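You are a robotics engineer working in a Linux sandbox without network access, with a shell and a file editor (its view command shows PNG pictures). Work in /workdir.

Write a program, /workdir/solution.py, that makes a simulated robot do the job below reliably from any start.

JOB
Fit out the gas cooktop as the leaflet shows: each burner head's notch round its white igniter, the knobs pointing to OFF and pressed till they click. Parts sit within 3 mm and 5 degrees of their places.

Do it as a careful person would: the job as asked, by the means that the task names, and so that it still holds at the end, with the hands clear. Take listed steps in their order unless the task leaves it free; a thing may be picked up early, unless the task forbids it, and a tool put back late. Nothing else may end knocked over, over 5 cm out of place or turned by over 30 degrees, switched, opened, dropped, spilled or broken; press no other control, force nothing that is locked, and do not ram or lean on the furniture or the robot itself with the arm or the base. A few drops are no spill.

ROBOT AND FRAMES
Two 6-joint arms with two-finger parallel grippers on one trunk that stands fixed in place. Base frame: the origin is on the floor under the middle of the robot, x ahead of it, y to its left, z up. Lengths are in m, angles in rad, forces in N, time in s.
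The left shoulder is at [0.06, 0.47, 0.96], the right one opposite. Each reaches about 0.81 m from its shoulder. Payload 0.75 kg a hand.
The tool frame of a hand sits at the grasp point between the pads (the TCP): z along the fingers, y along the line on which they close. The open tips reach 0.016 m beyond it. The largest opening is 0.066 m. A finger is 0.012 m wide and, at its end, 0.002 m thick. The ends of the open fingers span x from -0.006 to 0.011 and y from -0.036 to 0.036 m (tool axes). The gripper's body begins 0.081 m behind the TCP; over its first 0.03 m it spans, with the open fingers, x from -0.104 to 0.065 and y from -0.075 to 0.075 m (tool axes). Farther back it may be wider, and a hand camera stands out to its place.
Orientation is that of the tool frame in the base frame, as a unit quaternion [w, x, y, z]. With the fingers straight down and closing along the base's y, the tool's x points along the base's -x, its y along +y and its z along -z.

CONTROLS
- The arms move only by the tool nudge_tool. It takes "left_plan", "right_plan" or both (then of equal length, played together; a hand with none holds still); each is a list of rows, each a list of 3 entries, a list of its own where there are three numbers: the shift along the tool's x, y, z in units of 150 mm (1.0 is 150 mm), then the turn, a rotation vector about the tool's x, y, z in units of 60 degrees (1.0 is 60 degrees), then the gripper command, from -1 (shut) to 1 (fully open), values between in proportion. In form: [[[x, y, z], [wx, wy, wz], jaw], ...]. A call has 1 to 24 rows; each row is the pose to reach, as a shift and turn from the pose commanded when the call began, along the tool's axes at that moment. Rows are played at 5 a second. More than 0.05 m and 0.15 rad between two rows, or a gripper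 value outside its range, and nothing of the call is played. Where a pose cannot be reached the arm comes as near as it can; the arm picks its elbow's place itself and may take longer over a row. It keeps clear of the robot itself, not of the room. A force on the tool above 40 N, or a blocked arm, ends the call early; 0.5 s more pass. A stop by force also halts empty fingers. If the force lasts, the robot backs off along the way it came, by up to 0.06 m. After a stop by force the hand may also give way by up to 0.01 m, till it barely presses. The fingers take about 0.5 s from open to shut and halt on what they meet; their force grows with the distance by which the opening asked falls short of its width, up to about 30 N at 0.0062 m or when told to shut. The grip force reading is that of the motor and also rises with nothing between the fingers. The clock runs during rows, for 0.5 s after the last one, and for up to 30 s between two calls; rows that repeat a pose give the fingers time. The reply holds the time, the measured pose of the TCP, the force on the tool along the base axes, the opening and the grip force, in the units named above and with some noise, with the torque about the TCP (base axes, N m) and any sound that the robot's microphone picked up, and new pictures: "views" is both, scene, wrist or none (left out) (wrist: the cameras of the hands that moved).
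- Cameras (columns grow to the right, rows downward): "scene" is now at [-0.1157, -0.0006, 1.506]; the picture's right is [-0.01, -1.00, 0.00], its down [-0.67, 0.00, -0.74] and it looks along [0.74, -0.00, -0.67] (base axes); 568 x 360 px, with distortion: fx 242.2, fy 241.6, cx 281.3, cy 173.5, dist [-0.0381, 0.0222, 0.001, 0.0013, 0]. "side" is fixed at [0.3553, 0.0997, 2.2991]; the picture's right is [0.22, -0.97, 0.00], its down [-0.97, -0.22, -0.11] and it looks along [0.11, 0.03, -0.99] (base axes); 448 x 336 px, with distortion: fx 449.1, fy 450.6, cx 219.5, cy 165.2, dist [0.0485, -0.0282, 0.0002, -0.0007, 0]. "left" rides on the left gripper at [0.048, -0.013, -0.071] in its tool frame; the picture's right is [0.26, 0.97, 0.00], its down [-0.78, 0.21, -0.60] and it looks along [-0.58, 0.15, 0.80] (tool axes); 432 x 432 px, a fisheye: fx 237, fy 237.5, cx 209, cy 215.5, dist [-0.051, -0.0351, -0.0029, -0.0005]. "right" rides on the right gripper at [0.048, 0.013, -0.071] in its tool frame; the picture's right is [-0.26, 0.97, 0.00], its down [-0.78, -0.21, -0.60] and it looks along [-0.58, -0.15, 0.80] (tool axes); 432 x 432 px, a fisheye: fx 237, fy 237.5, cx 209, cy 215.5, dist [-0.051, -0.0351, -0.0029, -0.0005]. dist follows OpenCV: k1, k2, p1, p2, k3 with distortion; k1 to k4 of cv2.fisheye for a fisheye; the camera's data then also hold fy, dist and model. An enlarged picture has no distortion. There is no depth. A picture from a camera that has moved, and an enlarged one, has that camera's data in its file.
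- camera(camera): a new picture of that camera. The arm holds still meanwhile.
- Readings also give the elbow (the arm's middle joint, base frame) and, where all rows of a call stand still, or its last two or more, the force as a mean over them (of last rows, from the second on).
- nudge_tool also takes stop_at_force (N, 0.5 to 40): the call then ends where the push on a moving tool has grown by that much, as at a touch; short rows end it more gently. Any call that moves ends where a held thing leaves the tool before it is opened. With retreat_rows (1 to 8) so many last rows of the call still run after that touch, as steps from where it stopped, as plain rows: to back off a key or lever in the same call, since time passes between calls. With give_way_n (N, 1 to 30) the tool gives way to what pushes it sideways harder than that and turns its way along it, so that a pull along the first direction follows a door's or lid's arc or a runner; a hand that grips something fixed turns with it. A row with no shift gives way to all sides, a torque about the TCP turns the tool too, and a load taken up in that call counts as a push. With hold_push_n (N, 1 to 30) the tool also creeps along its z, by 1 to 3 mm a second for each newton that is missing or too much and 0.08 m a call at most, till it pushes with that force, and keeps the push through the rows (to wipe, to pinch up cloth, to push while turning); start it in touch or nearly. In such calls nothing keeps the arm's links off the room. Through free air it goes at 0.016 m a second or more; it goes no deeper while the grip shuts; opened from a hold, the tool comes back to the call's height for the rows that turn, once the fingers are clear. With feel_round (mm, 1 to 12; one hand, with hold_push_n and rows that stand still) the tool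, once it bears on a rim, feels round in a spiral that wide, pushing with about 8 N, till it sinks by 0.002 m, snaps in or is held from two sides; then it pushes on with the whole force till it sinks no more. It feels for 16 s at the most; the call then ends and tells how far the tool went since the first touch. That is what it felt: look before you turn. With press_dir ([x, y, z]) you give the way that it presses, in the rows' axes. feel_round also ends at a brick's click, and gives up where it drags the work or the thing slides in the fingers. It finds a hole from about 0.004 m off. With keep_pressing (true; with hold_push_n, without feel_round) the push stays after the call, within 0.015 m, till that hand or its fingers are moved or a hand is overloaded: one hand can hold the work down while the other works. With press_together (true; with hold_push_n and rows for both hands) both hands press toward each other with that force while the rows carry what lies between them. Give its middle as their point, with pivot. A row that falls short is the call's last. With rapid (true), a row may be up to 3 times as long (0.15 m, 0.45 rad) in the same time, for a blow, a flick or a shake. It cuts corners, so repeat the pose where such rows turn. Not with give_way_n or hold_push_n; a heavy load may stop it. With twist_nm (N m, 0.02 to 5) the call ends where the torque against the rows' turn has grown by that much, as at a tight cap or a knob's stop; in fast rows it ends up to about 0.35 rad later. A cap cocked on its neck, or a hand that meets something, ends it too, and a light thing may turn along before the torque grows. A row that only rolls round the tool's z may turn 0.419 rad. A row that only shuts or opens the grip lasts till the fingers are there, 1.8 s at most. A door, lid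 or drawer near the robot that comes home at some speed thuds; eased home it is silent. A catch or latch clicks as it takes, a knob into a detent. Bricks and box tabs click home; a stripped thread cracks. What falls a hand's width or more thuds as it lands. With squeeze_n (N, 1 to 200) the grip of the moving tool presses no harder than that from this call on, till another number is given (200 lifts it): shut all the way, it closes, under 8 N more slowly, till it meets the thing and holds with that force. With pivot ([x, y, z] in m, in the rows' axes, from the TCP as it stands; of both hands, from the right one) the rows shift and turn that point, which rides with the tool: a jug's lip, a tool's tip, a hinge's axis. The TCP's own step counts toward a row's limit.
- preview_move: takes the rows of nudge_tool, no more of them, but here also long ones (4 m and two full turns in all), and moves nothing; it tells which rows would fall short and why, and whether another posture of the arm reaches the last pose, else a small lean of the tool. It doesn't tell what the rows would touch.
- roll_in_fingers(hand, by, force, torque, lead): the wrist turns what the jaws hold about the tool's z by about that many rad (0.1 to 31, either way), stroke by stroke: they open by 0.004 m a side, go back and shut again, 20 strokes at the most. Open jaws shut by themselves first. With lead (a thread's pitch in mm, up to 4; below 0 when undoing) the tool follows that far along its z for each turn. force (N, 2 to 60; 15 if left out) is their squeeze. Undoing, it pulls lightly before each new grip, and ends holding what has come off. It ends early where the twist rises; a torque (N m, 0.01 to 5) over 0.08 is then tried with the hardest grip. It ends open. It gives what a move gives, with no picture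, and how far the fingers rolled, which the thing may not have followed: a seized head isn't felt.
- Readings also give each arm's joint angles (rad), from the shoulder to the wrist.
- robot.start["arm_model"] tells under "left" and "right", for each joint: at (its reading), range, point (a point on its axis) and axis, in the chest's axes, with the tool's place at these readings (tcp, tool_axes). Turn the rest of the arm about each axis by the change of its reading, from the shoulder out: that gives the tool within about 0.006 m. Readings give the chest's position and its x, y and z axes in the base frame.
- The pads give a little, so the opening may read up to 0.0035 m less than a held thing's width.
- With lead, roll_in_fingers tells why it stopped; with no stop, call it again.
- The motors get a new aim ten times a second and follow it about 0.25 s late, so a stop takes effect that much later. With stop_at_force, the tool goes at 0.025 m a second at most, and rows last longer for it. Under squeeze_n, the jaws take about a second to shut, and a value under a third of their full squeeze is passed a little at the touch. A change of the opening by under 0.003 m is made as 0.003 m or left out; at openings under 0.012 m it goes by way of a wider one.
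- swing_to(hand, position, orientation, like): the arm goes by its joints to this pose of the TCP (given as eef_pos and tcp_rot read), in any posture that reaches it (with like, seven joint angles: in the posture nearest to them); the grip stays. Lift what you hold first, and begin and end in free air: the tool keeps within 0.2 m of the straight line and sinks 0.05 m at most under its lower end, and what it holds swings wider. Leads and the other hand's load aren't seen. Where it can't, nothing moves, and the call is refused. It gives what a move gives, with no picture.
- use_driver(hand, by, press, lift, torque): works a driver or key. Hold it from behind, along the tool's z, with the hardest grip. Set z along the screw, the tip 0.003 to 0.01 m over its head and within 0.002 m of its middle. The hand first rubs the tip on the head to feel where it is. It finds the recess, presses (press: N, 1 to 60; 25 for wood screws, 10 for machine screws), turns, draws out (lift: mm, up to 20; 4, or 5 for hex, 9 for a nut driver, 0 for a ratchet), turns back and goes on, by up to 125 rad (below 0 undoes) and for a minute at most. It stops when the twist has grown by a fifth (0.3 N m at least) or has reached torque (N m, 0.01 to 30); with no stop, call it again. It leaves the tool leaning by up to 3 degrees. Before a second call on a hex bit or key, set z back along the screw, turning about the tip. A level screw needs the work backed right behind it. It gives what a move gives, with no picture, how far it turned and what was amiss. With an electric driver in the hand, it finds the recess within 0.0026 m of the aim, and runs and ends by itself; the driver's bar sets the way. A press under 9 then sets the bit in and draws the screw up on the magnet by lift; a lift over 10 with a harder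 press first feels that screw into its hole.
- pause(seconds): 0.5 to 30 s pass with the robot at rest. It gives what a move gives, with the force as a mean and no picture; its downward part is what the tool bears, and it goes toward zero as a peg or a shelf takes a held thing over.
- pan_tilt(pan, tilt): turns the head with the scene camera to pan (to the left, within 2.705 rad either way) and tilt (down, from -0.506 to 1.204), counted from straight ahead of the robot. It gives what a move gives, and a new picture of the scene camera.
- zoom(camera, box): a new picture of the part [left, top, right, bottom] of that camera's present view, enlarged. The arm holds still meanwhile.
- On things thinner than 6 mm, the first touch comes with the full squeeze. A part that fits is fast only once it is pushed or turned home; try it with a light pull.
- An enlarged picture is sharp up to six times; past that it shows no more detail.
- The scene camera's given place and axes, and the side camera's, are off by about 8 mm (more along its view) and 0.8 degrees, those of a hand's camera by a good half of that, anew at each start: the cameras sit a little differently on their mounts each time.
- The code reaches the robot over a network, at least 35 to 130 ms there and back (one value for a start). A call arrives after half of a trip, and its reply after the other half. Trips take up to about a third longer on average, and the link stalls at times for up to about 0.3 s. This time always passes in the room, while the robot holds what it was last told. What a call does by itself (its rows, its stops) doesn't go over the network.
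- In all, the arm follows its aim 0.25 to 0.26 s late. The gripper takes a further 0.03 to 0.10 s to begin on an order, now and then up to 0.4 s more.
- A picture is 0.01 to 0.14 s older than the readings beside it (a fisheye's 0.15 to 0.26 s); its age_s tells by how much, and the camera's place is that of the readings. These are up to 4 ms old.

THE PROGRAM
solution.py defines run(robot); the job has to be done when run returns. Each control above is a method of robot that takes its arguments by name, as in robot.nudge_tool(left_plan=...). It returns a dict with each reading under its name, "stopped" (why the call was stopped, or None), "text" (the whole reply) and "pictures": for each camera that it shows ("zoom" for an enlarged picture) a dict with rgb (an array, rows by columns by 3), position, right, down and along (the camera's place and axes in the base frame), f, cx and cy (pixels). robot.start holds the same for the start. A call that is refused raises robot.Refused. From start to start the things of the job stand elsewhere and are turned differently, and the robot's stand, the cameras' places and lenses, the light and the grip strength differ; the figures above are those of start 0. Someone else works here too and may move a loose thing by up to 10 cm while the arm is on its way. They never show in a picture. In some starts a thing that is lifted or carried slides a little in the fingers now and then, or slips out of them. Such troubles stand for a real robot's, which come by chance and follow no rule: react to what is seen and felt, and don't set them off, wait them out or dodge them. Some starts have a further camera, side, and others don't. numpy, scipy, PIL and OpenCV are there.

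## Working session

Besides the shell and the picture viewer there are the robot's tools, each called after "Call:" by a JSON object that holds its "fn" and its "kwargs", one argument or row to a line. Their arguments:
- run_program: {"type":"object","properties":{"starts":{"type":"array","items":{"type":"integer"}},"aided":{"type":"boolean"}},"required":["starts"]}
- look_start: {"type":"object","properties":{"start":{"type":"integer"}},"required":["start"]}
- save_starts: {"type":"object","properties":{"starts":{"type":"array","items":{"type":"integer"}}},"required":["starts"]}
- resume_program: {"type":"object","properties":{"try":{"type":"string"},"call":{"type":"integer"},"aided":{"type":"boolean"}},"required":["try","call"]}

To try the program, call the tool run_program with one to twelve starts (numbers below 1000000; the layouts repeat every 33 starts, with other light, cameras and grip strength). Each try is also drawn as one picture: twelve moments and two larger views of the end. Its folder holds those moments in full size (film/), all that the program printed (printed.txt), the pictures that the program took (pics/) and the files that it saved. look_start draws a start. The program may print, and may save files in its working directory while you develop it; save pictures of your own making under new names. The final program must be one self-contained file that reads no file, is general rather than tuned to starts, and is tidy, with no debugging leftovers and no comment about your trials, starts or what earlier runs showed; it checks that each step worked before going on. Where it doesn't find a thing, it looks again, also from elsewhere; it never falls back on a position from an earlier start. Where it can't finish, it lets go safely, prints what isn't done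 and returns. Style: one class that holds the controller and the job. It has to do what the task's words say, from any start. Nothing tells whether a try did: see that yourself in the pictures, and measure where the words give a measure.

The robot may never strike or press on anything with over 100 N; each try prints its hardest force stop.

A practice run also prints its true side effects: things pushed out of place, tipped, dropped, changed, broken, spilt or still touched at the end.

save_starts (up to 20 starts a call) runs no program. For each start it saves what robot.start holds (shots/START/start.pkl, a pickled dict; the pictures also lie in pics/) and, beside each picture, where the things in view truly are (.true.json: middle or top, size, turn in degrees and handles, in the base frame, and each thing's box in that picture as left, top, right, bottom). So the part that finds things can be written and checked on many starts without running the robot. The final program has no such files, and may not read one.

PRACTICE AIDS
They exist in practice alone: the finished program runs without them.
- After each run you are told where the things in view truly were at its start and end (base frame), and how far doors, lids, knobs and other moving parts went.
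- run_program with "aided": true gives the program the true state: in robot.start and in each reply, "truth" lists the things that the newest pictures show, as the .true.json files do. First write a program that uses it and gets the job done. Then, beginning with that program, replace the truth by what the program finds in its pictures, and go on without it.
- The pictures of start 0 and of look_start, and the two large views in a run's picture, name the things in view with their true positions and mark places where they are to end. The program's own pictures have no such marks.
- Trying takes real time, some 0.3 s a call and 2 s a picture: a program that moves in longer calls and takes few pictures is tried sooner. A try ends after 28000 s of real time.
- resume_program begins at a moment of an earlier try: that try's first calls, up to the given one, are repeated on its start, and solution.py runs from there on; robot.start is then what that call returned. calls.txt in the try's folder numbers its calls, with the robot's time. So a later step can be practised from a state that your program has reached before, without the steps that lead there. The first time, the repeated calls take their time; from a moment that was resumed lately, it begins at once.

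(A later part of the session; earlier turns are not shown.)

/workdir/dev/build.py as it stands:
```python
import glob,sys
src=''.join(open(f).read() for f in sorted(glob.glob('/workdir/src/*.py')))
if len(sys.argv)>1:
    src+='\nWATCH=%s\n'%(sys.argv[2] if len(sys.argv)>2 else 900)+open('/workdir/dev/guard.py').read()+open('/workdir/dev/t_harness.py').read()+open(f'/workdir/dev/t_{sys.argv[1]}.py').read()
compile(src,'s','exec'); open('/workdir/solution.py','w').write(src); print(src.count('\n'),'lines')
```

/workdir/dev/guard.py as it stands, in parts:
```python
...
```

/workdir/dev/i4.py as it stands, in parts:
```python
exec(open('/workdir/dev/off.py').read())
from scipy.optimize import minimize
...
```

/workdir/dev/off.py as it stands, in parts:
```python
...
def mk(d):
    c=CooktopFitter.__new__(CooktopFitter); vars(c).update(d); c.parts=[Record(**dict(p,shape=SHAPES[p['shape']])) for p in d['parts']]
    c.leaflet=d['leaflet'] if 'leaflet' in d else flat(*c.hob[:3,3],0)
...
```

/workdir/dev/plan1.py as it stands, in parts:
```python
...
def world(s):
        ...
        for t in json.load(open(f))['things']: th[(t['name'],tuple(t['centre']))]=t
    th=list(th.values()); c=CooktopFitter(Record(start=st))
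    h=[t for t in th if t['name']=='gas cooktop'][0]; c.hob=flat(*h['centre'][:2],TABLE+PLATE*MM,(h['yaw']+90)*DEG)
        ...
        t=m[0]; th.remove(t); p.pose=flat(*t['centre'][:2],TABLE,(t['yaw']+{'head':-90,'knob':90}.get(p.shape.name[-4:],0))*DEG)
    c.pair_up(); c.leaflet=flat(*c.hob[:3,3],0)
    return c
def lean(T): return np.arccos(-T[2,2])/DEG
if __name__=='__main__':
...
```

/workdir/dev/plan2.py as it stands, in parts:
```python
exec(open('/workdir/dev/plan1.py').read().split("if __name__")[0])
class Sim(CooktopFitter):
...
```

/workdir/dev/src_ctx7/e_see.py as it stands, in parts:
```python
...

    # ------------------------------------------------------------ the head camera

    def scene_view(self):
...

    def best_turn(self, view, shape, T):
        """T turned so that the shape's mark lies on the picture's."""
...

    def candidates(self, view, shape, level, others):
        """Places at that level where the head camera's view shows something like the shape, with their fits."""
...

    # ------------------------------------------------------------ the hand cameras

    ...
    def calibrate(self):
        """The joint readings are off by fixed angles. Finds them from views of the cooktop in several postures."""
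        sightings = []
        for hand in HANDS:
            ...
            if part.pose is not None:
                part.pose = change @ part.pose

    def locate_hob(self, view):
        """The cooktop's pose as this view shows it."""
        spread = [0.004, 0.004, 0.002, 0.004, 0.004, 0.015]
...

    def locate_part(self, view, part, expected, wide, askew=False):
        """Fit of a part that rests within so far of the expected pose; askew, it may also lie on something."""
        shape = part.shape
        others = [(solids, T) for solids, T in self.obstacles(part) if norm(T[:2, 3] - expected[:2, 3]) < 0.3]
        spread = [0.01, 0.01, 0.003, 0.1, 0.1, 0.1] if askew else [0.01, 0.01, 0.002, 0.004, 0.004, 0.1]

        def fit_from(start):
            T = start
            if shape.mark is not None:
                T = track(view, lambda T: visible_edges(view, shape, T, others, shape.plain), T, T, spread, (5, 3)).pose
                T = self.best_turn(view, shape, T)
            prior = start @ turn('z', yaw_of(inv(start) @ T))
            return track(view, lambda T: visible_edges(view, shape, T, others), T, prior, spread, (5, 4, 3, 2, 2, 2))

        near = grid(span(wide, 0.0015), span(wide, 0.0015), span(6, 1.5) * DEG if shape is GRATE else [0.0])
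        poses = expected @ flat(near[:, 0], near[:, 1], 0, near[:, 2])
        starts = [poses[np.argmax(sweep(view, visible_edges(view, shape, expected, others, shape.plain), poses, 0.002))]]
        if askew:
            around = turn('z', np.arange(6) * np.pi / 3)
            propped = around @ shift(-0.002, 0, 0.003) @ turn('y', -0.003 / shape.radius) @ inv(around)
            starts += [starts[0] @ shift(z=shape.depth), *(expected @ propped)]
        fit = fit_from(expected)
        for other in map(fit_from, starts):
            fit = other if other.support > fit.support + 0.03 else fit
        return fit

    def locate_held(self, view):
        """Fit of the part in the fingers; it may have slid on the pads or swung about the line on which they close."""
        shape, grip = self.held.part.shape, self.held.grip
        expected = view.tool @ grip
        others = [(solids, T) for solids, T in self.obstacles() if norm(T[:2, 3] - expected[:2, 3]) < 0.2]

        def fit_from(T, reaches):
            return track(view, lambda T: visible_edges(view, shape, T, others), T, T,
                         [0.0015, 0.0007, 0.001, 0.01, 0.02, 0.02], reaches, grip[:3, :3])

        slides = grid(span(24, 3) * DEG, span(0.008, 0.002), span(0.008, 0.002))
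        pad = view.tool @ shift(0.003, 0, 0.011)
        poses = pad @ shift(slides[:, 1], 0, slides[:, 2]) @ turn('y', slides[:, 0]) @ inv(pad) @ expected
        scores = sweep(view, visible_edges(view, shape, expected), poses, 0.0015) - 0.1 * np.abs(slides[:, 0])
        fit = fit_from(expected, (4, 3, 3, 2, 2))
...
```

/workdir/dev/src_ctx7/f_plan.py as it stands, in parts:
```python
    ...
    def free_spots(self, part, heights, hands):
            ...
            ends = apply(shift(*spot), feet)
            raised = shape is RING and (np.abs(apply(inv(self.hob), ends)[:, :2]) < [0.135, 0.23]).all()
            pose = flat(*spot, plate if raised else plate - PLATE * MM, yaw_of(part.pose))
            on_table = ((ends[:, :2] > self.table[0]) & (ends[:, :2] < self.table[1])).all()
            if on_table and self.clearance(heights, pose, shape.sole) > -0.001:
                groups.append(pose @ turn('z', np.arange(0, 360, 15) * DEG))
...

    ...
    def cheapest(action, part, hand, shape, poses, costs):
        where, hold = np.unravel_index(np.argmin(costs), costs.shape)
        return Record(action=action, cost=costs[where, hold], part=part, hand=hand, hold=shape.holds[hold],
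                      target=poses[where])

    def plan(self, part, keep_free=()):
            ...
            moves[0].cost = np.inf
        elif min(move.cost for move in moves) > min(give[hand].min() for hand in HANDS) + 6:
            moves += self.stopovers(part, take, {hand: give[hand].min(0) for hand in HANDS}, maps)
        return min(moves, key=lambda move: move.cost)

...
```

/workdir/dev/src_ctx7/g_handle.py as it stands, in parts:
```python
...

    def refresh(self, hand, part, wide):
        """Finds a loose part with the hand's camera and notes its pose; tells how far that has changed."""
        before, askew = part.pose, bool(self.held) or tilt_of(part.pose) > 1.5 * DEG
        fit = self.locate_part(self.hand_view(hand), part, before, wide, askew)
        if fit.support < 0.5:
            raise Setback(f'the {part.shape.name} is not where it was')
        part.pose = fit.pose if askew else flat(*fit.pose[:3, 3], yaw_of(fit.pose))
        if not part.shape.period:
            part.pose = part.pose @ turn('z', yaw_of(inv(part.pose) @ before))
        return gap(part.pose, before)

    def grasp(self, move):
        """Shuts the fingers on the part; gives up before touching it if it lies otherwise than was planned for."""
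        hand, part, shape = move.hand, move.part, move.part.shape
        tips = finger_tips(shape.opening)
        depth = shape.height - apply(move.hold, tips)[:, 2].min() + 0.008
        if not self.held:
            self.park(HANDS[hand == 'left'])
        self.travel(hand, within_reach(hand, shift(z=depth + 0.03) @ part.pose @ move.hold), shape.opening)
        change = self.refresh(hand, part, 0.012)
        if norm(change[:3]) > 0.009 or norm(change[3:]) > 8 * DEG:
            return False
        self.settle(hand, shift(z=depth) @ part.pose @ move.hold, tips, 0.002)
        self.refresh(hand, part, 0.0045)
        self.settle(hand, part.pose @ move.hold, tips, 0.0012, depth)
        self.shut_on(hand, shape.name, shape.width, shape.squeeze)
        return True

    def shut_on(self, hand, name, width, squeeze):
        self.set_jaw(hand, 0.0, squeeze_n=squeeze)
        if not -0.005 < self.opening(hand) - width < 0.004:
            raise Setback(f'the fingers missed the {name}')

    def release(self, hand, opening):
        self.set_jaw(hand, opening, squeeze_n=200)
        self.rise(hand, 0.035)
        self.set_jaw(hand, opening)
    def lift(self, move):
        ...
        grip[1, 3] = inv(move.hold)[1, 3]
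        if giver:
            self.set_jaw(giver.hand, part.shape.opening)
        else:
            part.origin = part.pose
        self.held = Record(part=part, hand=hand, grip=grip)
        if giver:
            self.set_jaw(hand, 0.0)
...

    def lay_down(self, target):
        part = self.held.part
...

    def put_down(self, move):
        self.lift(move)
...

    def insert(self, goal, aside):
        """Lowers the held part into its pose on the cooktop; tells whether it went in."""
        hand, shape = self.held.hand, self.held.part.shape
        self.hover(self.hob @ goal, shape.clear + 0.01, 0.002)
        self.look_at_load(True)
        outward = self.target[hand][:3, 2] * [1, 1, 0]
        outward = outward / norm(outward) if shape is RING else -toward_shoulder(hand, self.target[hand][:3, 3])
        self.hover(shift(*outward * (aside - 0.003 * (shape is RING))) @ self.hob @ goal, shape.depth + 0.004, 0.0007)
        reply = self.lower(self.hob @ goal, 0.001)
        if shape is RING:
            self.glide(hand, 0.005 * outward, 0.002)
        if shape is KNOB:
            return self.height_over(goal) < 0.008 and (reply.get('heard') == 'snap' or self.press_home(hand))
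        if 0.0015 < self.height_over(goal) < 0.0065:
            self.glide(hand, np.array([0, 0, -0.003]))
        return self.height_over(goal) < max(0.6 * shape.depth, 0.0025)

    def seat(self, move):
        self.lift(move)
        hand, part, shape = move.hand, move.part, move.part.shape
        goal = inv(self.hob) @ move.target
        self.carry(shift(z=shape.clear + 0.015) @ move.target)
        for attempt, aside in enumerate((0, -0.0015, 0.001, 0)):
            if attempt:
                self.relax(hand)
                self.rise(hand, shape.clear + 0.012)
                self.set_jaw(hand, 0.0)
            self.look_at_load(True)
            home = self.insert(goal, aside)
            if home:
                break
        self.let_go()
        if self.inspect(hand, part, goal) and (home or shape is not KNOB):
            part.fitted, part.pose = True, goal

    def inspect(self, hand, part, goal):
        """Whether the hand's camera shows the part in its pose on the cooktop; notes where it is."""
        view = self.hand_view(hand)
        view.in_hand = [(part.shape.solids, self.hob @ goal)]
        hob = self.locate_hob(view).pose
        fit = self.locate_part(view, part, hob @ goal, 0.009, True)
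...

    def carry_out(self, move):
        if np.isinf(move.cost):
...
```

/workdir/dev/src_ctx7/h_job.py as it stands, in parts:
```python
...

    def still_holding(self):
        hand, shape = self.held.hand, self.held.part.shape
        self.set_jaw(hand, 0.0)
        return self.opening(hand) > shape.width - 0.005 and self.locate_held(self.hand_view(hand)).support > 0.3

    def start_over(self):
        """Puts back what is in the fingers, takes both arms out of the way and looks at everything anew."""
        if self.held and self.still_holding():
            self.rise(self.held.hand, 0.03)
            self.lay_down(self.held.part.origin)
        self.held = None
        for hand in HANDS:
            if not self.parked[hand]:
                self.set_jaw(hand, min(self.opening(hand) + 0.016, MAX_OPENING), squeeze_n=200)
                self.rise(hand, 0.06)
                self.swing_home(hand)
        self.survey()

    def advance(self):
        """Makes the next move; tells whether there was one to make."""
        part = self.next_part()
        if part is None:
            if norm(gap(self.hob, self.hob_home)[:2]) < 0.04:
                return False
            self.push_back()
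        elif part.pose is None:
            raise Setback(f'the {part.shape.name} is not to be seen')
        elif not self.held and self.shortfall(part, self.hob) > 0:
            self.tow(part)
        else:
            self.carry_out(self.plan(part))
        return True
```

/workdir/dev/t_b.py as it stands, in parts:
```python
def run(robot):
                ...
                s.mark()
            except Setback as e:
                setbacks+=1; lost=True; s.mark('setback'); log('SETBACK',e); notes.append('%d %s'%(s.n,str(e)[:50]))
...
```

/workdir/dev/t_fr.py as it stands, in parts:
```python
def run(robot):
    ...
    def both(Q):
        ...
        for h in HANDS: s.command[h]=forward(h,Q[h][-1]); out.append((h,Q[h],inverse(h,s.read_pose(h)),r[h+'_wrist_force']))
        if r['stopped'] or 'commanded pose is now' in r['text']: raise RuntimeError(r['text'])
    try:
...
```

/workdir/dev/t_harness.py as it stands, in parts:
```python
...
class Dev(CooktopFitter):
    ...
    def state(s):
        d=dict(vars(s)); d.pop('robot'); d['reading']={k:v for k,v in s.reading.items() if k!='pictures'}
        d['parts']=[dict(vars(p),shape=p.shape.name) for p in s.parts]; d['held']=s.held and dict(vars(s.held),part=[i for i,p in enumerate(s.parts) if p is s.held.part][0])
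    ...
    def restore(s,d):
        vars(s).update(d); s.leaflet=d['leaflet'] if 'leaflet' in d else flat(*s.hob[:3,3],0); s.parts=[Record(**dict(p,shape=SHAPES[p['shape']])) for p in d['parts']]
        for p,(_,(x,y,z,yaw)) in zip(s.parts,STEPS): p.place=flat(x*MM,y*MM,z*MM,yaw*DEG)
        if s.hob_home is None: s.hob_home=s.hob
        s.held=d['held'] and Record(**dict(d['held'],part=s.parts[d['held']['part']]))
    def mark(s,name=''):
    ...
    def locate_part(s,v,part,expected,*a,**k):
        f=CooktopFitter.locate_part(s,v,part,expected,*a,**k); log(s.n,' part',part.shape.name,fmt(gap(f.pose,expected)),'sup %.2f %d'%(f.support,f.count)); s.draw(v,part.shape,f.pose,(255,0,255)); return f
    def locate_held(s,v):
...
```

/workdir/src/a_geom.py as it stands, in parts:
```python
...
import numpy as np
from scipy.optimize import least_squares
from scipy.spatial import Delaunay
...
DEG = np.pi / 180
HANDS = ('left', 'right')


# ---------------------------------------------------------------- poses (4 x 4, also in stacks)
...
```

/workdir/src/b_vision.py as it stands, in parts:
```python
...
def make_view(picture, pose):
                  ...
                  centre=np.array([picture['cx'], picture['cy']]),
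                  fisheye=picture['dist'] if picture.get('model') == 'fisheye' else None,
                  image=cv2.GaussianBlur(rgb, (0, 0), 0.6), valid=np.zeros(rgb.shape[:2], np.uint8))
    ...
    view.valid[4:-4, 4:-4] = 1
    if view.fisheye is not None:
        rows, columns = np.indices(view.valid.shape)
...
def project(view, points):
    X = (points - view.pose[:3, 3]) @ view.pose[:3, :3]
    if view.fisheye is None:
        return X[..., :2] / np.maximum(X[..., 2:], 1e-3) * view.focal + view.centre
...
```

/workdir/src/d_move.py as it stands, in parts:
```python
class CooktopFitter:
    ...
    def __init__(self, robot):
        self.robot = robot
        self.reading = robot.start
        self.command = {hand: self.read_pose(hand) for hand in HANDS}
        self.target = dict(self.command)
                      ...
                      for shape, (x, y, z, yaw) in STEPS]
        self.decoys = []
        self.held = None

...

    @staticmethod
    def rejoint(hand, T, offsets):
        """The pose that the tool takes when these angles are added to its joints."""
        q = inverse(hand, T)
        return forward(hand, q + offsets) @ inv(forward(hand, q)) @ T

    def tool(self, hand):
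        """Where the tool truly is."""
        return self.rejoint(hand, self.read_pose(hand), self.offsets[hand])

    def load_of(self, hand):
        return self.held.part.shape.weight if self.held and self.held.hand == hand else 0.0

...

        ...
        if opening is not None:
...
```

```bash
cd /workdir; cat > dev/ed.py <<'E'
def sub(p,old,new,count=1):
    s=open(p).read(); assert s.count(old)>=1,(p,old[:60]); open(p,'w').write(s.replace(old,new) if count==0 else s.replace(old,new,count))
def between(p,a,b,new):
    s=open(p).read(); i=s.index(a); j=s.index(b,i) if b else len(s); open(p,'w').write(s[:i]+new+s[j:])
A,B,C,D,E,F,G,H=['/workdir/src/'+n+'.py' for n in 'a_geom b_vision c_parts d_move e_see f_plan g_handle h_job'.split()]
E
cat > /tmp/e1.py <<'EOF'
exec(open('/workdir/dev/ed.py').read())
sub(E,'''    # ------------------------------------------------------------ the head camera
''','''    def resting_poses(self, part, around):
        """The poses in which a part would come to rest within 0.1 m of a pose, on whatever lies there."""
        shape, heights, poses = part.shape, self.height_map(0, part, False), []
        near = grid(span(0.102, 0.003), span(0.102, 0.003), span(12, 4) * DEG if shape is GRATE else [0.0])
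        for x, y, yaw in (chunk.T for chunk in np.array_split(near, len(near) // 60 + 1)):
            T = shift(around[0, 3] + x, around[1, 3] + y)[:, None] @ TILTS @ turn('z', yaw_of(around) + yaw)[:, None]
            T[..., 2, 3] = -self.clearance(heights, T, shape.bottom[::len(shape.bottom) // 120 + 1])
            poses.append(T[np.arange(len(T)), np.argmin(T[..., 2, 3] + 0.004 * (1 - T[..., 2, 2]), axis=1)])
        return np.vstack(poses)

    # ------------------------------------------------------------ the head camera
''')
between(E,"    def candidates(self","    # ------------------------------------------------------------ the hand cameras",'''    @staticmethod
    def peaks(view, shape, poses, count):
        """The few poses, well apart, in which the shape's colour and edges suit the view best; each with its score."""
        if not view.fisheye:
            stuff = view.blue < -0.12 if shape.brass else view.blue > 0.14
            poses = poses[sample(stuff, project(view, apply(poses, shape.face))).mean(1) > 0.65]
        if not len(poses):
            return []
        edges = visible_edges(view, shape, flat(*poses[:, :3, 3].mean(0), yaw_of(poses[0])), edges=shape.plain)
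        scores, found = sweep(view, edges, poses, 0.002), []
        for _ in range(count):
            found.append((scores.max(), poses[np.argmax(scores)]))
            scores[norm(poses[:, :2, 3] - found[-1][1][:2, 3], axis=1) < 0.015] = -1
        return found

    def table_peaks(self, view, shape):
        """Peaks for a shape that stands upright anywhere on the open table."""
        level, heights, found = self.hob[2, 3] - PLATE * MM, self.height_map(0), []
        step, yaws = (0.003, np.arange(0, 90, 3) * DEG) if shape is GRATE else (0.002, [0.0])
        for x, y in grid(np.arange(0.26, 0.9, 0.12), np.arange(-0.44, 0.9, 0.12)):
            places = grid(x + span(0.06, step), y + span(0.06, step), yaws)
            places = places[sample(heights, (places[:, :2] + [0, 0.7]) * 500) < level + 0.03]
            found += self.peaks(view, shape, flat(places[:, 0], places[:, 1], level, places[:, 2]), 3)
        return found

    @staticmethod
    def fit_at(view, shape, T, others):
        """Fit of a shape that rests at about T, with a score; None if it would be mostly hidden there."""
        if len(visible_edges(view, shape, T, others)) <= 0.5 * len(visible_edges(view, shape, T)):
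            return None
        spread = [0.005, 0.005, 0.002, 0.05, 0.05, 0.1] if tilt_of(T) > DEG else [0.005, 0.005, 0.0005, 0.002, 0.002, 0.1]
        for reaches in ((6, 4, 3) if view.fisheye else (3, 2), (2, 2)):
            T = best_turn(view, shape, T)
            fit = track(view, lambda T: visible_edges(view, shape, T, others), T, T, spread, reaches, blur=shape.blur)
            T = fit.pose
        fit.shape = shape
        fit.score = fit.support + 0.5 * sweep(view, visible_edges(view, shape, T, others), T[None], 0.002)[0]
        return fit

    def candidates(self, view, shape, peaks):
        """Fits at the best of the peaks. Those count less where a hand's camera has looked in vain."""
        fits, others = [], self.obstacles()
        for score, T in sorted(peaks, key=lambda peak: -peak[0]):
            if score < 0.15 or len(fits) == 7:
                break
            if all(norm(T[:2, 3] - fit.pose[:2, 3]) > 0.012 for fit in fits):
                fits += filter(None, [self.fit_at(view, shape, T, others)])
        for fit in fits:
            fit.score -= 0.2 * sum(kind is shape and norm(fit.pose[:2, 3] - spot) < 0.012 for kind, spot in self.decoys)
        return fits

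    def assign(self, fits, parts):
        """Gives the parts the best of the fits, with a preference for those near where each was last."""
        pairs = [(fit.score - (0 if part.last is None else min(norm(fit.pose[:2, 3] - part.last[:2, 3]), 0.3)), fit, part)
                 for fit in fits for part in parts if part.shape is fit.shape and fit.score > 0.7]
        for _, fit, part in sorted(pairs, key=lambda pair: -pair[0]):
            taken = any(not other.fitted and other.pose is not None and norm(other.pose[:2, 3] - fit.pose[:2, 3])
                        < 0.9 * min(max(other.shape.radius, fit.shape.radius), 0.03) + 0.01 for other in self.parts)
            if part.pose is None and not taken:
                part.pose = fit.pose

    def survey(self):
        """Finds the cooktop and all loose parts with the head camera, the arms out of the way."""
        view = self.scene_view()
        seen = self.find_hob(view)
        level = TABLE + PLATE * MM if self.hob is None else self.hob[2, 3]
        upright = seen if self.hob is None else self.scene_fix @ seen
        self.hob = flat(*upright[:2, 3], level, yaw_of(upright))
        self.scene_fix = self.hob @ inv(seen)
        view.pose = self.scene_fix @ view.pose
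        if self.leaflet is None:
            self.leaflet = flat(*self.hob[:3, 3], 0)
        for part in self.parts:
            if part.pose is not None and not part.fitted:
                fit = self.fit_at(view, part.shape, part.pose, self.obstacles(part))
                if fit and fit.score < 0.7:
                    part.pose, part.last = None, part.pose
        missing, fits = [part for part in self.parts if part.pose is None], []
        for shape in {part.shape.name: part.shape for part in missing}.values():
            fits += self.candidates(view, shape, self.table_peaks(view, shape))
        for part in missing:
            if part.last is not None:
                fits += self.candidates(view, part.shape, self.peaks(view, part.shape, self.resting_poses(part, part.last), 7))
        self.assign(fits, missing)
        self.pair_up()

    def pair_up(self):
        """Of two like parts, the one farther left is for the place farther left."""
        for a, b in zip(self.parts[::2], self.parts[1::2]):
            if a.shape is b.shape and not (a.fitted or b.fitted or a.pose is None or b.pose is None):
                if (a.pose[1, 3] > b.pose[1, 3]) != (self.hob[0, 0] > 0):
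                    a.pose, b.pose = b.pose, a.pose

''')
between(E,"    def best_turn(self","    @staticmethod\n    def peaks","")
open(B,'a').write('''

def best_turn(view, shape, T):
    """T turned so that the shape's mark lies on the picture's."""
    if shape.mark is None:
        return T
    poses = T @ turn('z', np.arange(0, 360, 3) * DEG)
    mark = np.c_[shape.mark[:, :6], np.zeros(len(shape.mark))]
    return poses[np.argmax(sweep(view, mark, poses, 0.0015, 2.0))]
''')
sub(B,"fisheye=picture['dist'] if picture.get('model') == 'fisheye' else None,","fisheye=list(picture['dist']) if picture.get('model') == 'fisheye' else None,")
sub(B,"if view.fisheye is not None:","if view.fisheye:")
sub(B,"if view.fisheye is None:","if not view.fisheye:")
sub(E,'''                part.pose = change @ part.pose
''','''                part.pose = change @ part.pose
        standing = [apply(part.pose, part.shape.sole) for part in self.parts if part.pose is not None]
        self.table = Delaunay(np.vstack(standing + [apply(self.hob, COOKTOP.edges[:, :3])])[:, :2])
''')
sub(E,'''Finds them from views of the cooktop in several postures."""''','''Finds them from views of the cooktop in several postures.
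        The table is then known to reach as far as the things on it."""''')
between(E,"    def locate_part(self","    def locate_held(",'''    def locate_part(self, view, part, expected, wide, askew=False):
        """Fit of a part that rests within so far of the expected pose; askew, it may also be propped up there."""
        shape = part.shape
        others = [(solids, T) for solids, T in self.obstacles(part) if norm(T[:2, 3] - expected[:2, 3]) < 0.3]
        level, free = [0.01, 0.01, 0.001, 0.004, 0.004, 0.1], [0.01, 0.01, 0.003, 0.1, 0.1, 0.1]

        def fit_from(start, spread):
            T = start
            if shape.mark is not None:
                T = track(view, lambda T: visible_edges(view, shape, T, others, shape.plain), T, T, spread, (5, 3)).pose
                T = best_turn(view, shape, T)
            return track(view, lambda T: visible_edges(view, shape, T, others), T,
                         start @ turn('z', yaw_of(inv(start) @ T)), spread, (5, 4, 3, 2, 2, 2), blur=shape.blur)

        def lowest(T):
            return T[2, 3] - shape.radius * np.sin(tilt_of(T))

        near = grid(span(wide, 0.0015), span(wide, 0.0015), span(6, 1.5) * DEG if shape is GRATE else [0.0])
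        poses = expected @ flat(near[:, 0], near[:, 1], 0, near[:, 2])
        best = poses[np.argmax(sweep(view, visible_edges(view, shape, expected, others, shape.plain), poses, 0.002))]
        fits = [fit_from(expected, level), fit_from(best, level)]
        enough = max(fit.support for fit in fits) + 0.03 + 3 * shape.blur
        if askew:
            around = turn('z', np.arange(6) * np.pi / 3)
            propped = around @ shift(-0.002, 0, 0.003) @ turn('y', -0.003 / shape.radius) @ inv(around)
            for start in (expected, best, best @ shift(z=shape.depth), *expected @ propped):
                fit = fit_from(start, free)
                if fit.support > enough and (self.held or lowest(fit.pose) > lowest(expected) - 0.004):
                    fits.append(fit)
        return max(fits, key=lambda fit: fit.support)

    def look_for(self, part):
        """Looks for a part with a hand's camera: where it was last, then round the cooktop."""
        stations = self.leaflet @ shift(*np.array([(30, 320), (30, -320), (-170, 270), (-170, 90), (-170, -90), (-170, -270)]).T * MM)
        for around in [part.last] * (part.last is not None) + list(stations):
            point = np.r_[around[:2, 3], self.hob[2, 3]]
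            hand = min(HANDS, key=lambda hand: distance_of(hand, point))
            poses = shift(*point) @ aim(azimuth_of(hand, point), np.arange(0, 55, 5) * DEG) @ shift(z=-0.13)
            pose = poses[np.argmax(np.minimum(joint_room(inverse(hand, poses)), 0.1))]
            self.park(HANDS[hand == 'left'])
            self.travel(hand, within_reach(hand, pose), MAX_OPENING)
            view = self.hand_view(hand)
            self.assign(self.candidates(view, part.shape, self.peaks(view, part.shape, self.resting_poses(part, around), 7)), [part])
            if part.pose is not None:
                return
        raise RuntimeError(f'the {part.shape.name} is not to be seen')

''')
sub(E,"[0.0015, 0.0007, 0.001, 0.01, 0.02, 0.02], reaches, grip[:3, :3])","[0.0015, 0.0007, 0.001, 0.01, 0.02, 0.02], reaches, grip[:3, :3], shape.blur)")

# ---- planning
sub(F,'''            raised = shape is RING and (np.abs''','''            raised = shape is not GRATE and (np.abs''')
sub(F,'''            on_table = ((ends[:, :2] > self.table[0]) & (ends[:, :2] < self.table[1])).all()
            if on_table and''','''            if (raised or self.table.find_simplex(ends[:, :2]).min() >= 0) and''')
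sub(F,"hand=hand, hold=shape.holds[hold],\n                      target=poses[where])","hand=hand, index=hold, hold=shape.holds[hold],\n                      target=poses[where])")
sub(F,'''        elif min(move.cost for move in moves) > min(give[hand].min() for hand in HANDS) + 6:
''','''        elif min(move.cost for move in moves) > min(give[hand].min() for hand in HANDS) + 6 or tilt_of(part.pose) > 6 * DEG:
            for move in moves:
                move.cost += 20 * (tilt_of(part.pose) > 6 * DEG)
''')

# ---- handling
between(G,"    def refresh(self","    def shut_on(",'''    def refresh(self, hand, part, wide):
        """Finds a loose part with the hand's camera and notes its pose; tells how far that has changed."""
        before, askew = part.pose, bool(self.held) or tilt_of(part.pose) > 1.5 * DEG
        fit = self.locate_part(self.hand_view(hand), part, before, wide, askew)
        if fit.support < 0.5:
            self.decoys.append((part.shape, before[:2, 3]))
            part.pose, part.last = None, before
            raise RuntimeError(f'the {part.shape.name} is not where it was')
        part.pose = fit.pose if askew else flat(*fit.pose[:3, 3], yaw_of(fit.pose))
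        if not part.shape.period:
            part.pose = part.pose @ turn('z', yaw_of(inv(part.pose) @ before))
        return gap(part.pose, before)

    def grasp(self, move):
        """Shuts the fingers on the part; gives up before touching it if it lies otherwise than was planned for."""
        hand, part, shape = move.hand, move.part, move.part.shape
        tips = finger_tips(shape.opening)
        depth = shape.height - apply(move.hold, tips)[:, 2].min() + 0.008
        if not self.held:
            self.park(HANDS[hand == 'left'])
        self.travel(hand, within_reach(hand, shift(z=depth + 0.03) @ part.pose @ move.hold), shape.opening)
        goal = min(self.goal_poses(part), key=lambda T: norm(gap(T, part.pose)))
        if norm(gap(goal, part.pose)[:3]) < 0.012 and shape is not KNOB:
            if self.inspect(hand, part, inv(self.hob) @ goal):
                return False
            move.hold = shift(z=0.002 * (shape in CAPS.values())) @ move.hold
        change = self.refresh(hand, part, 0.012)
        if norm(change[:3]) > 0.009 or norm(change[3:]) > 8 * DEG:
            return False
        self.settle(hand, shift(z=depth) @ part.pose @ move.hold, tips, 0.002)
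        self.refresh(hand, part, 0.0045)
        self.settle(hand, part.pose @ move.hold, tips, 0.0012, depth)
        self.shut_on(hand, shape.name, shape.width, shape.squeeze)
        return True

''')
sub(G,'''        if giver:
            self.set_jaw(giver.hand, part.shape.opening)
        else:
            part.origin = part.pose
        self.held = Record(part=part, hand=hand, grip=grip)
''','''        if giver:
            self.set_jaw(giver.hand, part.shape.opening)
        self.held = Record(part=part, hand=hand, grip=grip, index=move.index)
''')
between(G,"    def lay_down(self","    def put_down(",'''    def can_bring(self, target):
        """Whether the arm can put the part into that pose as it now sits in the fingers."""
        return joint_room(inverse(self.held.hand, target @ inv(self.held.grip))) > -0.06

    def lay_down(self, target):
        part = self.held.part
        if not self.can_bring(target):
            self.held.grip = inv(part.shape.holds[self.held.index])
        self.carry(shift(z=0.025) @ target)
        self.hover(target, 0.012, 0.002)
        self.lower(target, 0.001)
        self.let_go()
        part.pose = target

    def get_rid(self):
        """Lays the held part on a free spot nearby, or else on whatever is under it."""
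        hand, part = self.held.hand, self.held.part
        self.rise(hand, 0.03)
        maps, part.pose = self.maps_without(part), self.load_pose()
        poses = np.vstack(self.free_spots(part, maps[2], [hand]) or [part.pose[None]])
        costs = self.rate(hand, part.shape, poses, maps, [self.held.index]).min(1)
        if np.isfinite(costs.min()):
            return self.lay_down(poses[np.argmin(costs + 10 * norm(poses[:, :2, 3] - part.pose[:2, 3], axis=1))])
        self.glide(hand, np.array([0, 0, -self.clearance(maps[0], part.pose, part.shape.bottom)]), 0.004)
        return self.let_go()

''')
between(G,"    def insert(self","    def carry_out(",'''    def insert(self, goal, aside):
        """Lowers the held part into its pose on the cooktop; tells whether it went in."""
        hand, shape = self.held.hand, self.held.part.shape
        if not self.can_bring(self.hob @ goal):
            raise RuntimeError(f'the {shape.name} has swung in the fingers')
        self.hover(self.hob @ goal, shape.clear + 0.01, 0.002)
        self.look_at_load(True)
        outward = self.target[hand][:3, 2] * [1, 1, 0]
        outward = outward / norm(outward) if shape is RING else -toward_shoulder(hand, self.target[hand][:3, 3])
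        self.hover(shift(*outward * (aside - 0.003 * (shape is RING))) @ self.hob @ goal, shape.depth + 0.004, 0.0007)
        if shape is KNOB:
            self.lower(self.hob @ goal, 0.006 - shape.depth)
            if self.height_over(goal) > shape.depth - 0.002:
                return False
        reply = self.lower(self.hob @ goal, 0.001)
        if shape is RING:
            self.glide(hand, 0.005 * outward, 0.002)
        if shape is KNOB:
            return self.height_over(goal) < 0.008 and (reply.get('heard') == 'snap' or self.press_home(hand))
        if 0.0015 < self.height_over(goal) < 0.0065:
            self.glide(hand, np.array([0, 0, -0.003]))
        return self.height_over(goal) < max(0.6 * shape.depth, 0.0025)

    def seat(self, move):
        self.lift(move)
        hand, part, shape = move.hand, move.part, move.part.shape
        goal = inv(self.hob) @ move.target
        self.carry(shift(z=shape.clear + 0.015) @ move.target)
        for attempt, aside in enumerate((0, -0.0015, 0.001, 0)):
            if attempt:
                self.relax(hand)
                self.rise(hand, shape.clear + 0.012)
                self.set_jaw(hand, 0.0)
            self.look_at_load(True)
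            home = self.insert(goal, aside)
            if home:
                break
        if shape is KNOB and not home:
            raise RuntimeError('the knob does not go on its stem')
        self.let_go()
        if home:
            self.inspect(hand, part, goal)

    def inspect(self, hand, part, goal):
        """Notes where the hand's camera shows the part, and tells whether that is its pose on the cooktop.
        A head has some play, and its cap goes where the head is."""
        view = self.hand_view(hand)
        view.in_hand = [(part.shape.solids, self.hob @ goal)]
        hob = self.locate_hob(view).pose
        fit = self.locate_part(view, part, hob @ goal, 0.009, True)
        if fit.support < 0.4:
            part.pose, part.last = None, part.pose
            raise RuntimeError(f'the {part.shape.name} does not show in its place')
        error = untwist(inv(hob @ goal) @ fit.pose)
        lifted = error[2] + part.shape.radius * norm(error[3:5])
        part.fitted = norm(error[:2]) < 0.0028 and lifted < 0.003 and abs(error[5]) < 3.5 * DEG
        part.pose = goal if part.fitted else self.hob @ inv(hob) @ fit.pose
        if part.fitted and part.shape.brass:
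            cap = min((other for other in self.parts if other.shape in CAPS.values()), key=lambda cap: norm(gap(cap.place, goal)[:2]))
            cap.place[:2, 3] = (inv(hob) @ fit.pose)[:2, 3]
        return part.fitted

''')

# ---- job
between(H,"    def still_holding(",None,'''    def still_holding(self):
        hand, shape = self.held.hand, self.held.part.shape
        self.set_jaw(hand, 0.0)
        if self.opening(hand) < max(shape.width - 0.005, 0.0008):
            return False
        return shape.width > 0.01 or self.locate_held(self.hand_view(hand)).support > 0.3

    def withdraw(self, hand):
        if not self.parked[hand]:
            if self.tool(hand)[2, 3] < TABLE + 0.2:
                self.set_jaw(hand, min(self.opening(hand) + 0.016, MAX_OPENING), squeeze_n=200)
                self.rise(hand, 0.06)
            self.swing_home(hand)

    def let_go_of_all(self):
        """Puts down what is still in the fingers and takes both arms out of the way."""
        if self.held:
            hand, part, last = self.held.hand, self.held.part, self.load_pose()
            self.withdraw(HANDS[hand == 'left'])
            if self.still_holding():
                self.get_rid()
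            else:
                self.held, part.pose, part.last = None, None, last
        for hand in HANDS:
            self.withdraw(hand)

    def start_over(self):
        self.let_go_of_all()
        self.survey()

    def advance(self):
        """Makes the next move; tells whether there was one to make."""
        part = self.next_part()
        if self.hob_home is None:
            self.calibrate()
        elif part is None:
            if self.pushes == 2 or norm(gap(self.hob_home, self.hob)[:2]) < 0.04 or self.hob_home[0, 3] < self.hob[0, 3] + 0.02:
                return False
            self.pushes += 1
            self.push_back()
        elif part.pose is None:
            self.look_for(part)
        elif not self.held and self.shortfall(part, self.hob) > 0:
            self.tow(part)
        else:
            self.carry_out(self.plan(part))
        return True

    def work(self):
        """Makes move after move, with a fresh look at everything after each setback; then clears the hands."""
        setbacks, unsure = [], True
        for _ in range(MAX_MOVES):
            try:
                if unsure:
                    self.start_over()
                unsure = False
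                if not self.advance():
                    break
            except self.troubles as trouble:
                print('Setback:', trouble)
                setbacks.append(trouble)
                unsure = True
                if len(setbacks) == MAX_SETBACKS:
                    break
        for _ in range(3):
            try:
                self.let_go_of_all()
                break
            except self.troubles as trouble:
                print('Setback:', trouble)
        left_over = [part.shape.name for part in self.parts if not part.fitted]
        print('Not fitted: ' + ', '.join(left_over) if left_over else 'The cooktop is fitted out.')


def run(robot):
    CooktopFitter(robot).work()
''')
sub(D,"        self.decoys = []\n","        self.decoys, self.pushes = [], 0\n")
sub(D,"        self.reading = robot.start\n","        self.troubles = (RuntimeError, ValueError, robot.Refused)\n        self.reading = robot.start\n")
sub(A,"HANDS = ('left', 'right')\n","HANDS = ('left', 'right')\nMAX_MOVES, MAX_SETBACKS = 80, 14\n")
for p in (D,E,F,G,H):
    s=open(p).read(); open(p,'w').write(s.replace('raise Setback','raise RuntimeError'))
EOF
python3 /tmp/e1.py && python3 dev/build.py; grep -n "in CAPS.values" src/*.py
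```

```text
1582 lines
src/g_handle.py:29:            move.hold = shift(z=0.002 * (shape in CAPS.values())) @ move.hold
src/g_handle.py:231:            cap = min((other for other in self.parts if other.shape in CAPS.values()), key=lambda cap: norm(gap(cap.place, goal)[:2]))
```

```bash
cd /workdir; cat > /tmp/e2.py <<'EOF'
exec(open('/workdir/dev/ed.py').read())
sub(G,"shift(z=0.002 * (shape in CAPS.values())) @ move.hold","shift(z=0.002 * shape.name.endswith('cap')) @ move.hold")
between(G,"        if part.fitted and part.shape.brass:","        return part.fitted",'''        for head, cap in zip(self.parts[2:4], self.parts[4:6]):
            if head is part and part.fitted:
                cap.place[:2, 3] = (inv(hob) @ fit.pose)[:2, 3]
''')
sub(G,"self.decoys.append((part.shape, before[:2, 3]))","self.decoys.append((part.shape.name, before[:2, 3]))")
sub(E,"sum(kind is shape and norm(fit.pose[:2, 3] - spot) < 0.012 for kind, spot in self.decoys)","sum(name == shape.name and norm(fit.pose[:2, 3] - spot) < 0.012 for name, spot in self.decoys)")
T='/workdir/dev/t_harness.py'
sub(T,"d.pop('robot');","d.pop('robot'); d.pop('troubles');")
sub(T,"        for p,(_,(x,y,z,yaw)) in zip(s.parts,STEPS): p.place=flat(x*MM,y*MM,z*MM,yaw*DEG)\n        if s.hob_home is None: s.hob_home=s.hob\n",
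"""        for p in s.parts: vars(p).setdefault('last',None)
        if not isinstance(s.table,Delaunay) and s.table is not None: s.table=Delaunay(grid(*s.table.T))
""")
sub(T,"f=CooktopFitter.locate_part(s,v,part,expected,*a,**k);","f=CooktopFitter.locate_part(s,v,part,expected,*a,**k); s.error=untwist(inv(expected)@f.pose);")
open(T,'a').write('''
    def advance(s):
        r=CooktopFitter.advance(s); s.mark(); return r
    skip=False
    def start_over(s):
        if s.skip: s.skip=False; return
        CooktopFitter.start_over(s); s.mark('over')
    def assign(s,fits,parts):
        CooktopFitter.assign(s,fits,parts)
        if s.hob_home is not None:
            for p in parts: log(s.n,'FOUND',p.shape.name,p.pose is not None and (p.pose[:3,3]*1e3,round(tilt_of(p.pose)/DEG)),[(round(f.score,2),*(f.pose[:3,3]*1e3).round().astype(int).tolist()) for f in sorted(fits,key=lambda f:-f.score) if f.shape is p.shape][:4],'TRUE',[(t['centre'],t['tilt']) for t in s.truth or [] if p.shape.name in t['name']])
NOTES=[]; _print=print
def print(*a,**k):
    if k: return _print(*a,**k)
    log('PRINT',*a); NOTES.append(' '.join(map(str,a)).replace('Setback: ','')[:60])
    if sys.exc_info()[0] is ValueError: traceback.print_exc(file=LOG)
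''')
open('/workdir/dev/t_b.py','w').write('''def run(robot):
    s=Dev(robot)
    try:
        s.skip=s.resume(); s.work()
        s.scene_view(); log('END',[s.true_error(p) for p in s.parts])
    except Exception as e: traceback.print_exc(file=LOG); NOTES.append('EXC '+repr(e)[:80])
    _print(NOTES)
''')
O='/workdir/dev/off.py'
sub(O,"c.parts=[Record(**dict(p,shape=SHAPES[p['shape']])) for p in d['parts']]","c.parts=[Record(**{'last':None,**p,'shape':SHAPES[p['shape']]}) for p in d['parts']]; vars(c).setdefault('decoys',[])")
P='/workdir/dev/plan1.py'
sub(P,"c=CooktopFitter(Record(start=st))","c=CooktopFitter(Record(start=st,Refused=KeyError))")
sub(P,"c.leaflet=flat(*c.hob[:3,3],0)\n","c.leaflet=flat(*c.hob[:3,3],0)\n    c.table=Delaunay(np.vstack([apply(p.pose,p.shape.sole) for p in c.parts]+[apply(c.hob,COOKTOP.edges[:,:3])])[:,:2])\n")
sub('/workdir/dev/plan2.py',"except Setback","except RuntimeError")
EOF
python3 /tmp/e2.py; python3 dev/build.py b 6000; cat > dev/s1.py <<'E'
exec(open('/workdir/dev/off.py').read())
for f in sys.argv[1:]:
    v,d=pickle.load(open(f,'rb')); c=mk(d); c.scene_view=lambda:v; t0=time.time(); truth=d['reading'].get('truth') or []
    for p in c.parts:
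        if os.environ.get('LOSE') and not p.fitted and p.pose is not None: p.last,p.pose=(p.pose if os.environ['LOSE']=='1' else None),None
    old=c.assign; sc={}
    def assign(fits,parts):
        old(fits,parts)
        for p in parts:
            F=[f for f in fits if f.shape is p.shape]; ts=[np.array(t['centre']) for t in truth if p.shape.name in t['name'] and not (p.shape.name=='knob' and 'bezel' in t['name'])]
            real=lambda f:min([norm(t[:2]-f.pose[:2,3]) for t in ts]+[1])<0.02
            sc[id(p)]='%.2f/%.2f'%(max([f.score for f in F if p.pose is f.pose]+[0]),max([f.score for f in F if not real(f)]+[0]))
    c.assign=assign; c.survey(); out=[]
    for p in c.parts:
        if p.fitted: continue
        ts=[np.array(t['centre']) for t in truth if p.shape.name in t['name']]
        out.append(p.shape.name.split()[-1][:4]+(' NONE' if p.pose is None else ' %.0f'%(1e3*min([norm(t[:2]-p.pose[:2,3]) for t in ts]+[1])))+' '+sc.get(id(p),''))
    print(f[5:],'%.0fs'%(time.time()-t0),' | '.join(out),flush=True)
E
ls runs/036_start*/scene_*.pkl | tr '\n' ' '; timeout 500 python3 dev/s1.py runs/036_start*/scene_7.pkl; LOSE=1 timeout 200 python3 dev/s1.py runs/036_start7/scene_253.pkl runs/036_start16/scene_327.pkl
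```

```text
1704 lines
runs/036_start1/scene_245.pkl runs/036_start1/scene_425.pkl runs/036_start1/scene_7.pkl runs/036_start16/scene_136.pkl runs/036_start16/scene_300.pkl runs/036_start16/scene_312.pkl runs/036_start16/scene_327.pkl runs/036_start16/scene_456.pkl runs/036_start16/scene_460.pkl runs/036_start16/scene_464.pkl runs/036_start16/scene_468.pkl runs/036_start16/scene_7.pkl runs/036_start3/scene_195.pkl runs/036_start3/scene_199.pkl runs/036_start3/scene_203.pkl runs/036_start3/scene_207.pkl runs/036_start3/scene_211.pkl runs/036_start3/scene_7.pkl runs/036_start4/scene_258.pkl runs/036_start4/scene_262.pkl runs/036_start4/scene_266.pkl runs/036_start4/scene_270.pkl runs/036_start4/scene_7.pkl runs/036_start5/scene_103.pkl runs/036_start5/scene_325.pkl runs/036_start5/scene_339.pkl runs/036_start5/scene_596.pkl runs/036_start5/scene_600.pkl runs/036_start5/scene_69.pkl runs/036_start5/scene_7.pkl runs/036_start7/scene_253.pkl runs/036_start7/scene_315.pkl runs/036_start7/scene_319.pkl runs/036_start7/scene_323.pkl runs/036_start7/scene_327.pkl runs/036_start7/scene_331.pkl runs/036_start7/scene_7.pkl 036_start1/scene_7.pkl 15s ring 12 1.19/0.51 | ring 19 1.10/0.51 | head 16 1.24/0.99 | head 13 1.31/0.85 | cap 14 1.28/0.55 | cap 15 1.35/1.25 | grat 14 1.49/0.60 | grat 19 1.47/0.60 | beze 13 1.35/0.62 | beze 16 1.26/0.62 | knob 14 1.49/0.86 | knob 14 1.48/0.86
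036_start16/scene_7.pkl 18s ring 9 1.22/0.47 | ring 7 1.10/0.47 | head 8 1.31/0.92 | head 7 1.33/0.91 | cap 8 1.45/0.69 | cap 8 1.43/1.16 | grat 6 1.49/0.23 | grat 5 1.48/0.23 | beze 8 1.29/0.73 | beze 8 1.17/0.73 | knob 8 1.50/0.95 | knob 8 1.49/0.95
036_start3/scene_7.pkl 17s ring 9 1.16/0.44 | ring 14 1.10/0.44 | head 12 1.30/0.97 | head 10 1.26/0.88 | cap 11 1.32/0.69 | cap 12 1.36/1.17 | grat 11 1.46/0.53 | grat 15 1.45/0.53 | beze 10 1.29/0.64 | beze 13 1.19/0.64 | knob 12 1.50/0.92 | knob 12 1.44/0.92
036_start4/scene_7.pkl 17s ring 9 1.11/0.48 | ring 7 1.00/0.48 | head 8 1.27/0.94 | head 6 1.18/0.86 | cap 6 1.28/0.66 | cap 7 1.37/1.28 | grat 8 1.46/0.53 | grat 3 1.46/0.53 | beze 8 1.37/0.69 | beze 6 1.15/0.69 | knob 7 1.50/0.79 | knob 7 1.46/0.79
036_start5/scene_7.pkl 20s ring 20 1.23/1.23 | ring 27 1.14/1.23 | head 24 1.32/1.32 | head 23 1.29/1.29 | cap 22 1.17/1.17 | cap 25 1.34/1.34 | grat 23 1.49/1.49 | grat 29 1.48/1.49 | beze 22 1.36/1.36 | beze 25 1.22/1.36 | knob 23 1.50/1.50 | knob 23 1.50/1.50
036_start7/scene_7.pkl 18s ring 18 1.16/0.47 | ring 18 1.01/0.47 | head 18 1.30/0.96 | head 19 1.26/0.90 | cap 19 1.31/0.72 | cap 19 1.41/1.10 | grat 18 1.48/0.31 | grat 18 1.47/0.31 | beze 19 1.18/0.69 | beze 19 1.17/0.69 | knob 19 1.49/0.86 | knob 20 1.48/0.86
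036_start7/scene_253.pkl 23s grat 6 1.48/0.50 | beze 12 1.17/0.89 | beze 6 1.08/0.89 | knob 9 1.48/0.81 | knob 6 1.49/0.81
036_start16/scene_327.pkl 29s grat 1 1.49/0.68 | grat 5 1.47/0.68 | beze 1 1.17/0.75 | beze 3 1.37/0.75 | knob 2 1.44/0.94 | knob 2 1.38/0.94
```

```bash
cd /workdir; cat > /tmp/e3.py <<'EOF'
exec(open('/workdir/dev/ed.py').read())
sub(E,"T, T, spread, reaches, blur=shape.blur)\n            T = fit.pose","T, T, spread, reaches)\n            T = fit.pose")
between(E,"    def assign(self","    def survey(",'''    def assign(self, fits, parts):
        """Shares out the free spots that the fits lie on among the parts, so that they score best in all;
        a spot counts more for a part that was last near it."""
        spots = [part.pose[:2, 3] for part in self.parts if part.pose is not None and not part.fitted]
        taken, scores, best = len(spots), np.zeros((len(parts), len(self.parts) + len(fits))), {}
        for fit in sorted((fit for fit in fits if fit.score > 0.7), key=lambda fit: -fit.score):
            spots.append(fit.pose[:2, 3])
            spot = np.argmax(norm(np.array(spots) - spots[-1], axis=1) < 0.03)
            for index, part in enumerate(parts):
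                score = fit.score - (0 if part.last is None else min(norm(fit.pose[:2, 3] - part.last[:2, 3]), 0.3))
                if part.shape is fit.shape and spot >= taken and score > scores[index, spot]:
                    scores[index, spot], best[index, spot] = score, fit.pose
        for index, spot in zip(*linear_sum_assignment(-scores)):
            parts[index].pose = best.get((index, spot))

''')
sub(A,"import least_squares","import least_squares, linear_sum_assignment")
EOF
python3 /tmp/e3.py; cat > /tmp/drop.py <<'E'
exec(open('/workdir/dev/off.py').read())
import pickle
v,d=pickle.load(open('runs/036_start3/scene_195.pkl','rb')); s=pickle.load(open('runs/036_start3/state_187.pkl','rb')); c=mk(s); L=c.load_pose(); print(L[:3,3])
d['parts'][5].update(pose=None,last=L); pickle.dump((v,d),open('/tmp/_____d3.pkl','wb'))
E
timeout 60 python3 /tmp/drop.py; timeout 500 python3 dev/s1.py /tmp/_____d3.pkl runs/036_start{1,4,7}/scene_7.pkl; timeout 250 python3 dev/plan2.py 4 16 5 7
```

```text
[ 0.51 -0.01  0.82]
_____d3.pkl 4s cap 4 1.16/1.00 | grat 2  | grat 5  | beze 1  | beze 4  | knob 2  | knob 2 
036_start1/scene_7.pkl 17s ring 13 1.12/0.51 | ring 19 1.20/0.51 | head 16 1.24/0.99 | head 13 1.32/0.84 | cap 13 1.29/0.53 | cap 14 1.30/1.13 | grat 14 1.49/0.60 | grat 19 1.47/0.60 | beze 13 1.24/0.62 | beze 16 1.34/0.62 | knob 14 1.49/0.86 | knob 14 1.48/0.86
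036_start4/scene_7.pkl 20s ring 8 1.10/0.48 | ring 7 1.02/0.48 | head 8 1.27/0.94 | head 6 1.19/0.86 | cap 6 1.30/0.64 | cap 7 1.39/1.07 | grat 8 1.47/0.53 | grat 3 1.45/0.53 | beze 8 1.36/0.69 | beze 6 1.15/0.69 | knob 7 1.50/0.80 | knob 7 1.46/0.80
036_start7/scene_7.pkl 21s ring 18 1.17/0.47 | ring 18 1.02/0.47 | head 18 1.30/0.97 | head 19 1.26/0.91 | cap 19 1.33/0.70 | cap 20 1.41/1.06 | grat 18 1.48/0.32 | grat 18 1.49/0.32 | beze 19 1.18/0.69 | beze 19 1.17/0.69 | knob 19 1.48/0.87 | knob 20 1.45/0.87
4  rL27/2 rR27/3 hL0/2 hR0/7> hL17/3 cL9/1 cL17/3 TOW48(L35) gL24/3 gR45/9P gL35/5 bL17/3 bL30/8 kL18/7> kL17/2 kL24/4 PUSH30 room 0.09 -> [-16.   8.   0.] 2s
16  rL27/2 rR27/2 hL9/2 cL0/13> TOW63(L9) hR40/7 cL9/2 cL35/6 bL0/8> kL9/13^> kL0/8> TOW42(L30) TOW42(L35) gL30/5D gL9/2 gR17/9D gR45/7P gL35/6 bL9/2 bR0/11> bL24/7 kL9/2 X PUSH105 room 0.00 -> [-16.   8.  15.] 5s
5  rL27/2 hL0/4> TOW72(L17) rR27/3 hR9/7^> hL17/3 hL35/9 cL17/3 cR45/9 gL30/4 kL0/5> kL9/5> TOW48(L9) gR17/10D gR45/7P gL35/6 bL0/1 bR9/5^> bL9/1 kL0/1 kL0/1 PUSH105 room 0.07 -> [-18.  15.   0.] 6s
7  rL27/2 rR27/6^> rL27/2 hL9/3 hL30/6 cL9/2 cL30/5 gL17/4D gL9/1 TOW24(L9) gR17/9D gR45/7P gL35/8 bL9/2 bR17/6> bL9/1 kL0/1 kL30/5 2s
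```

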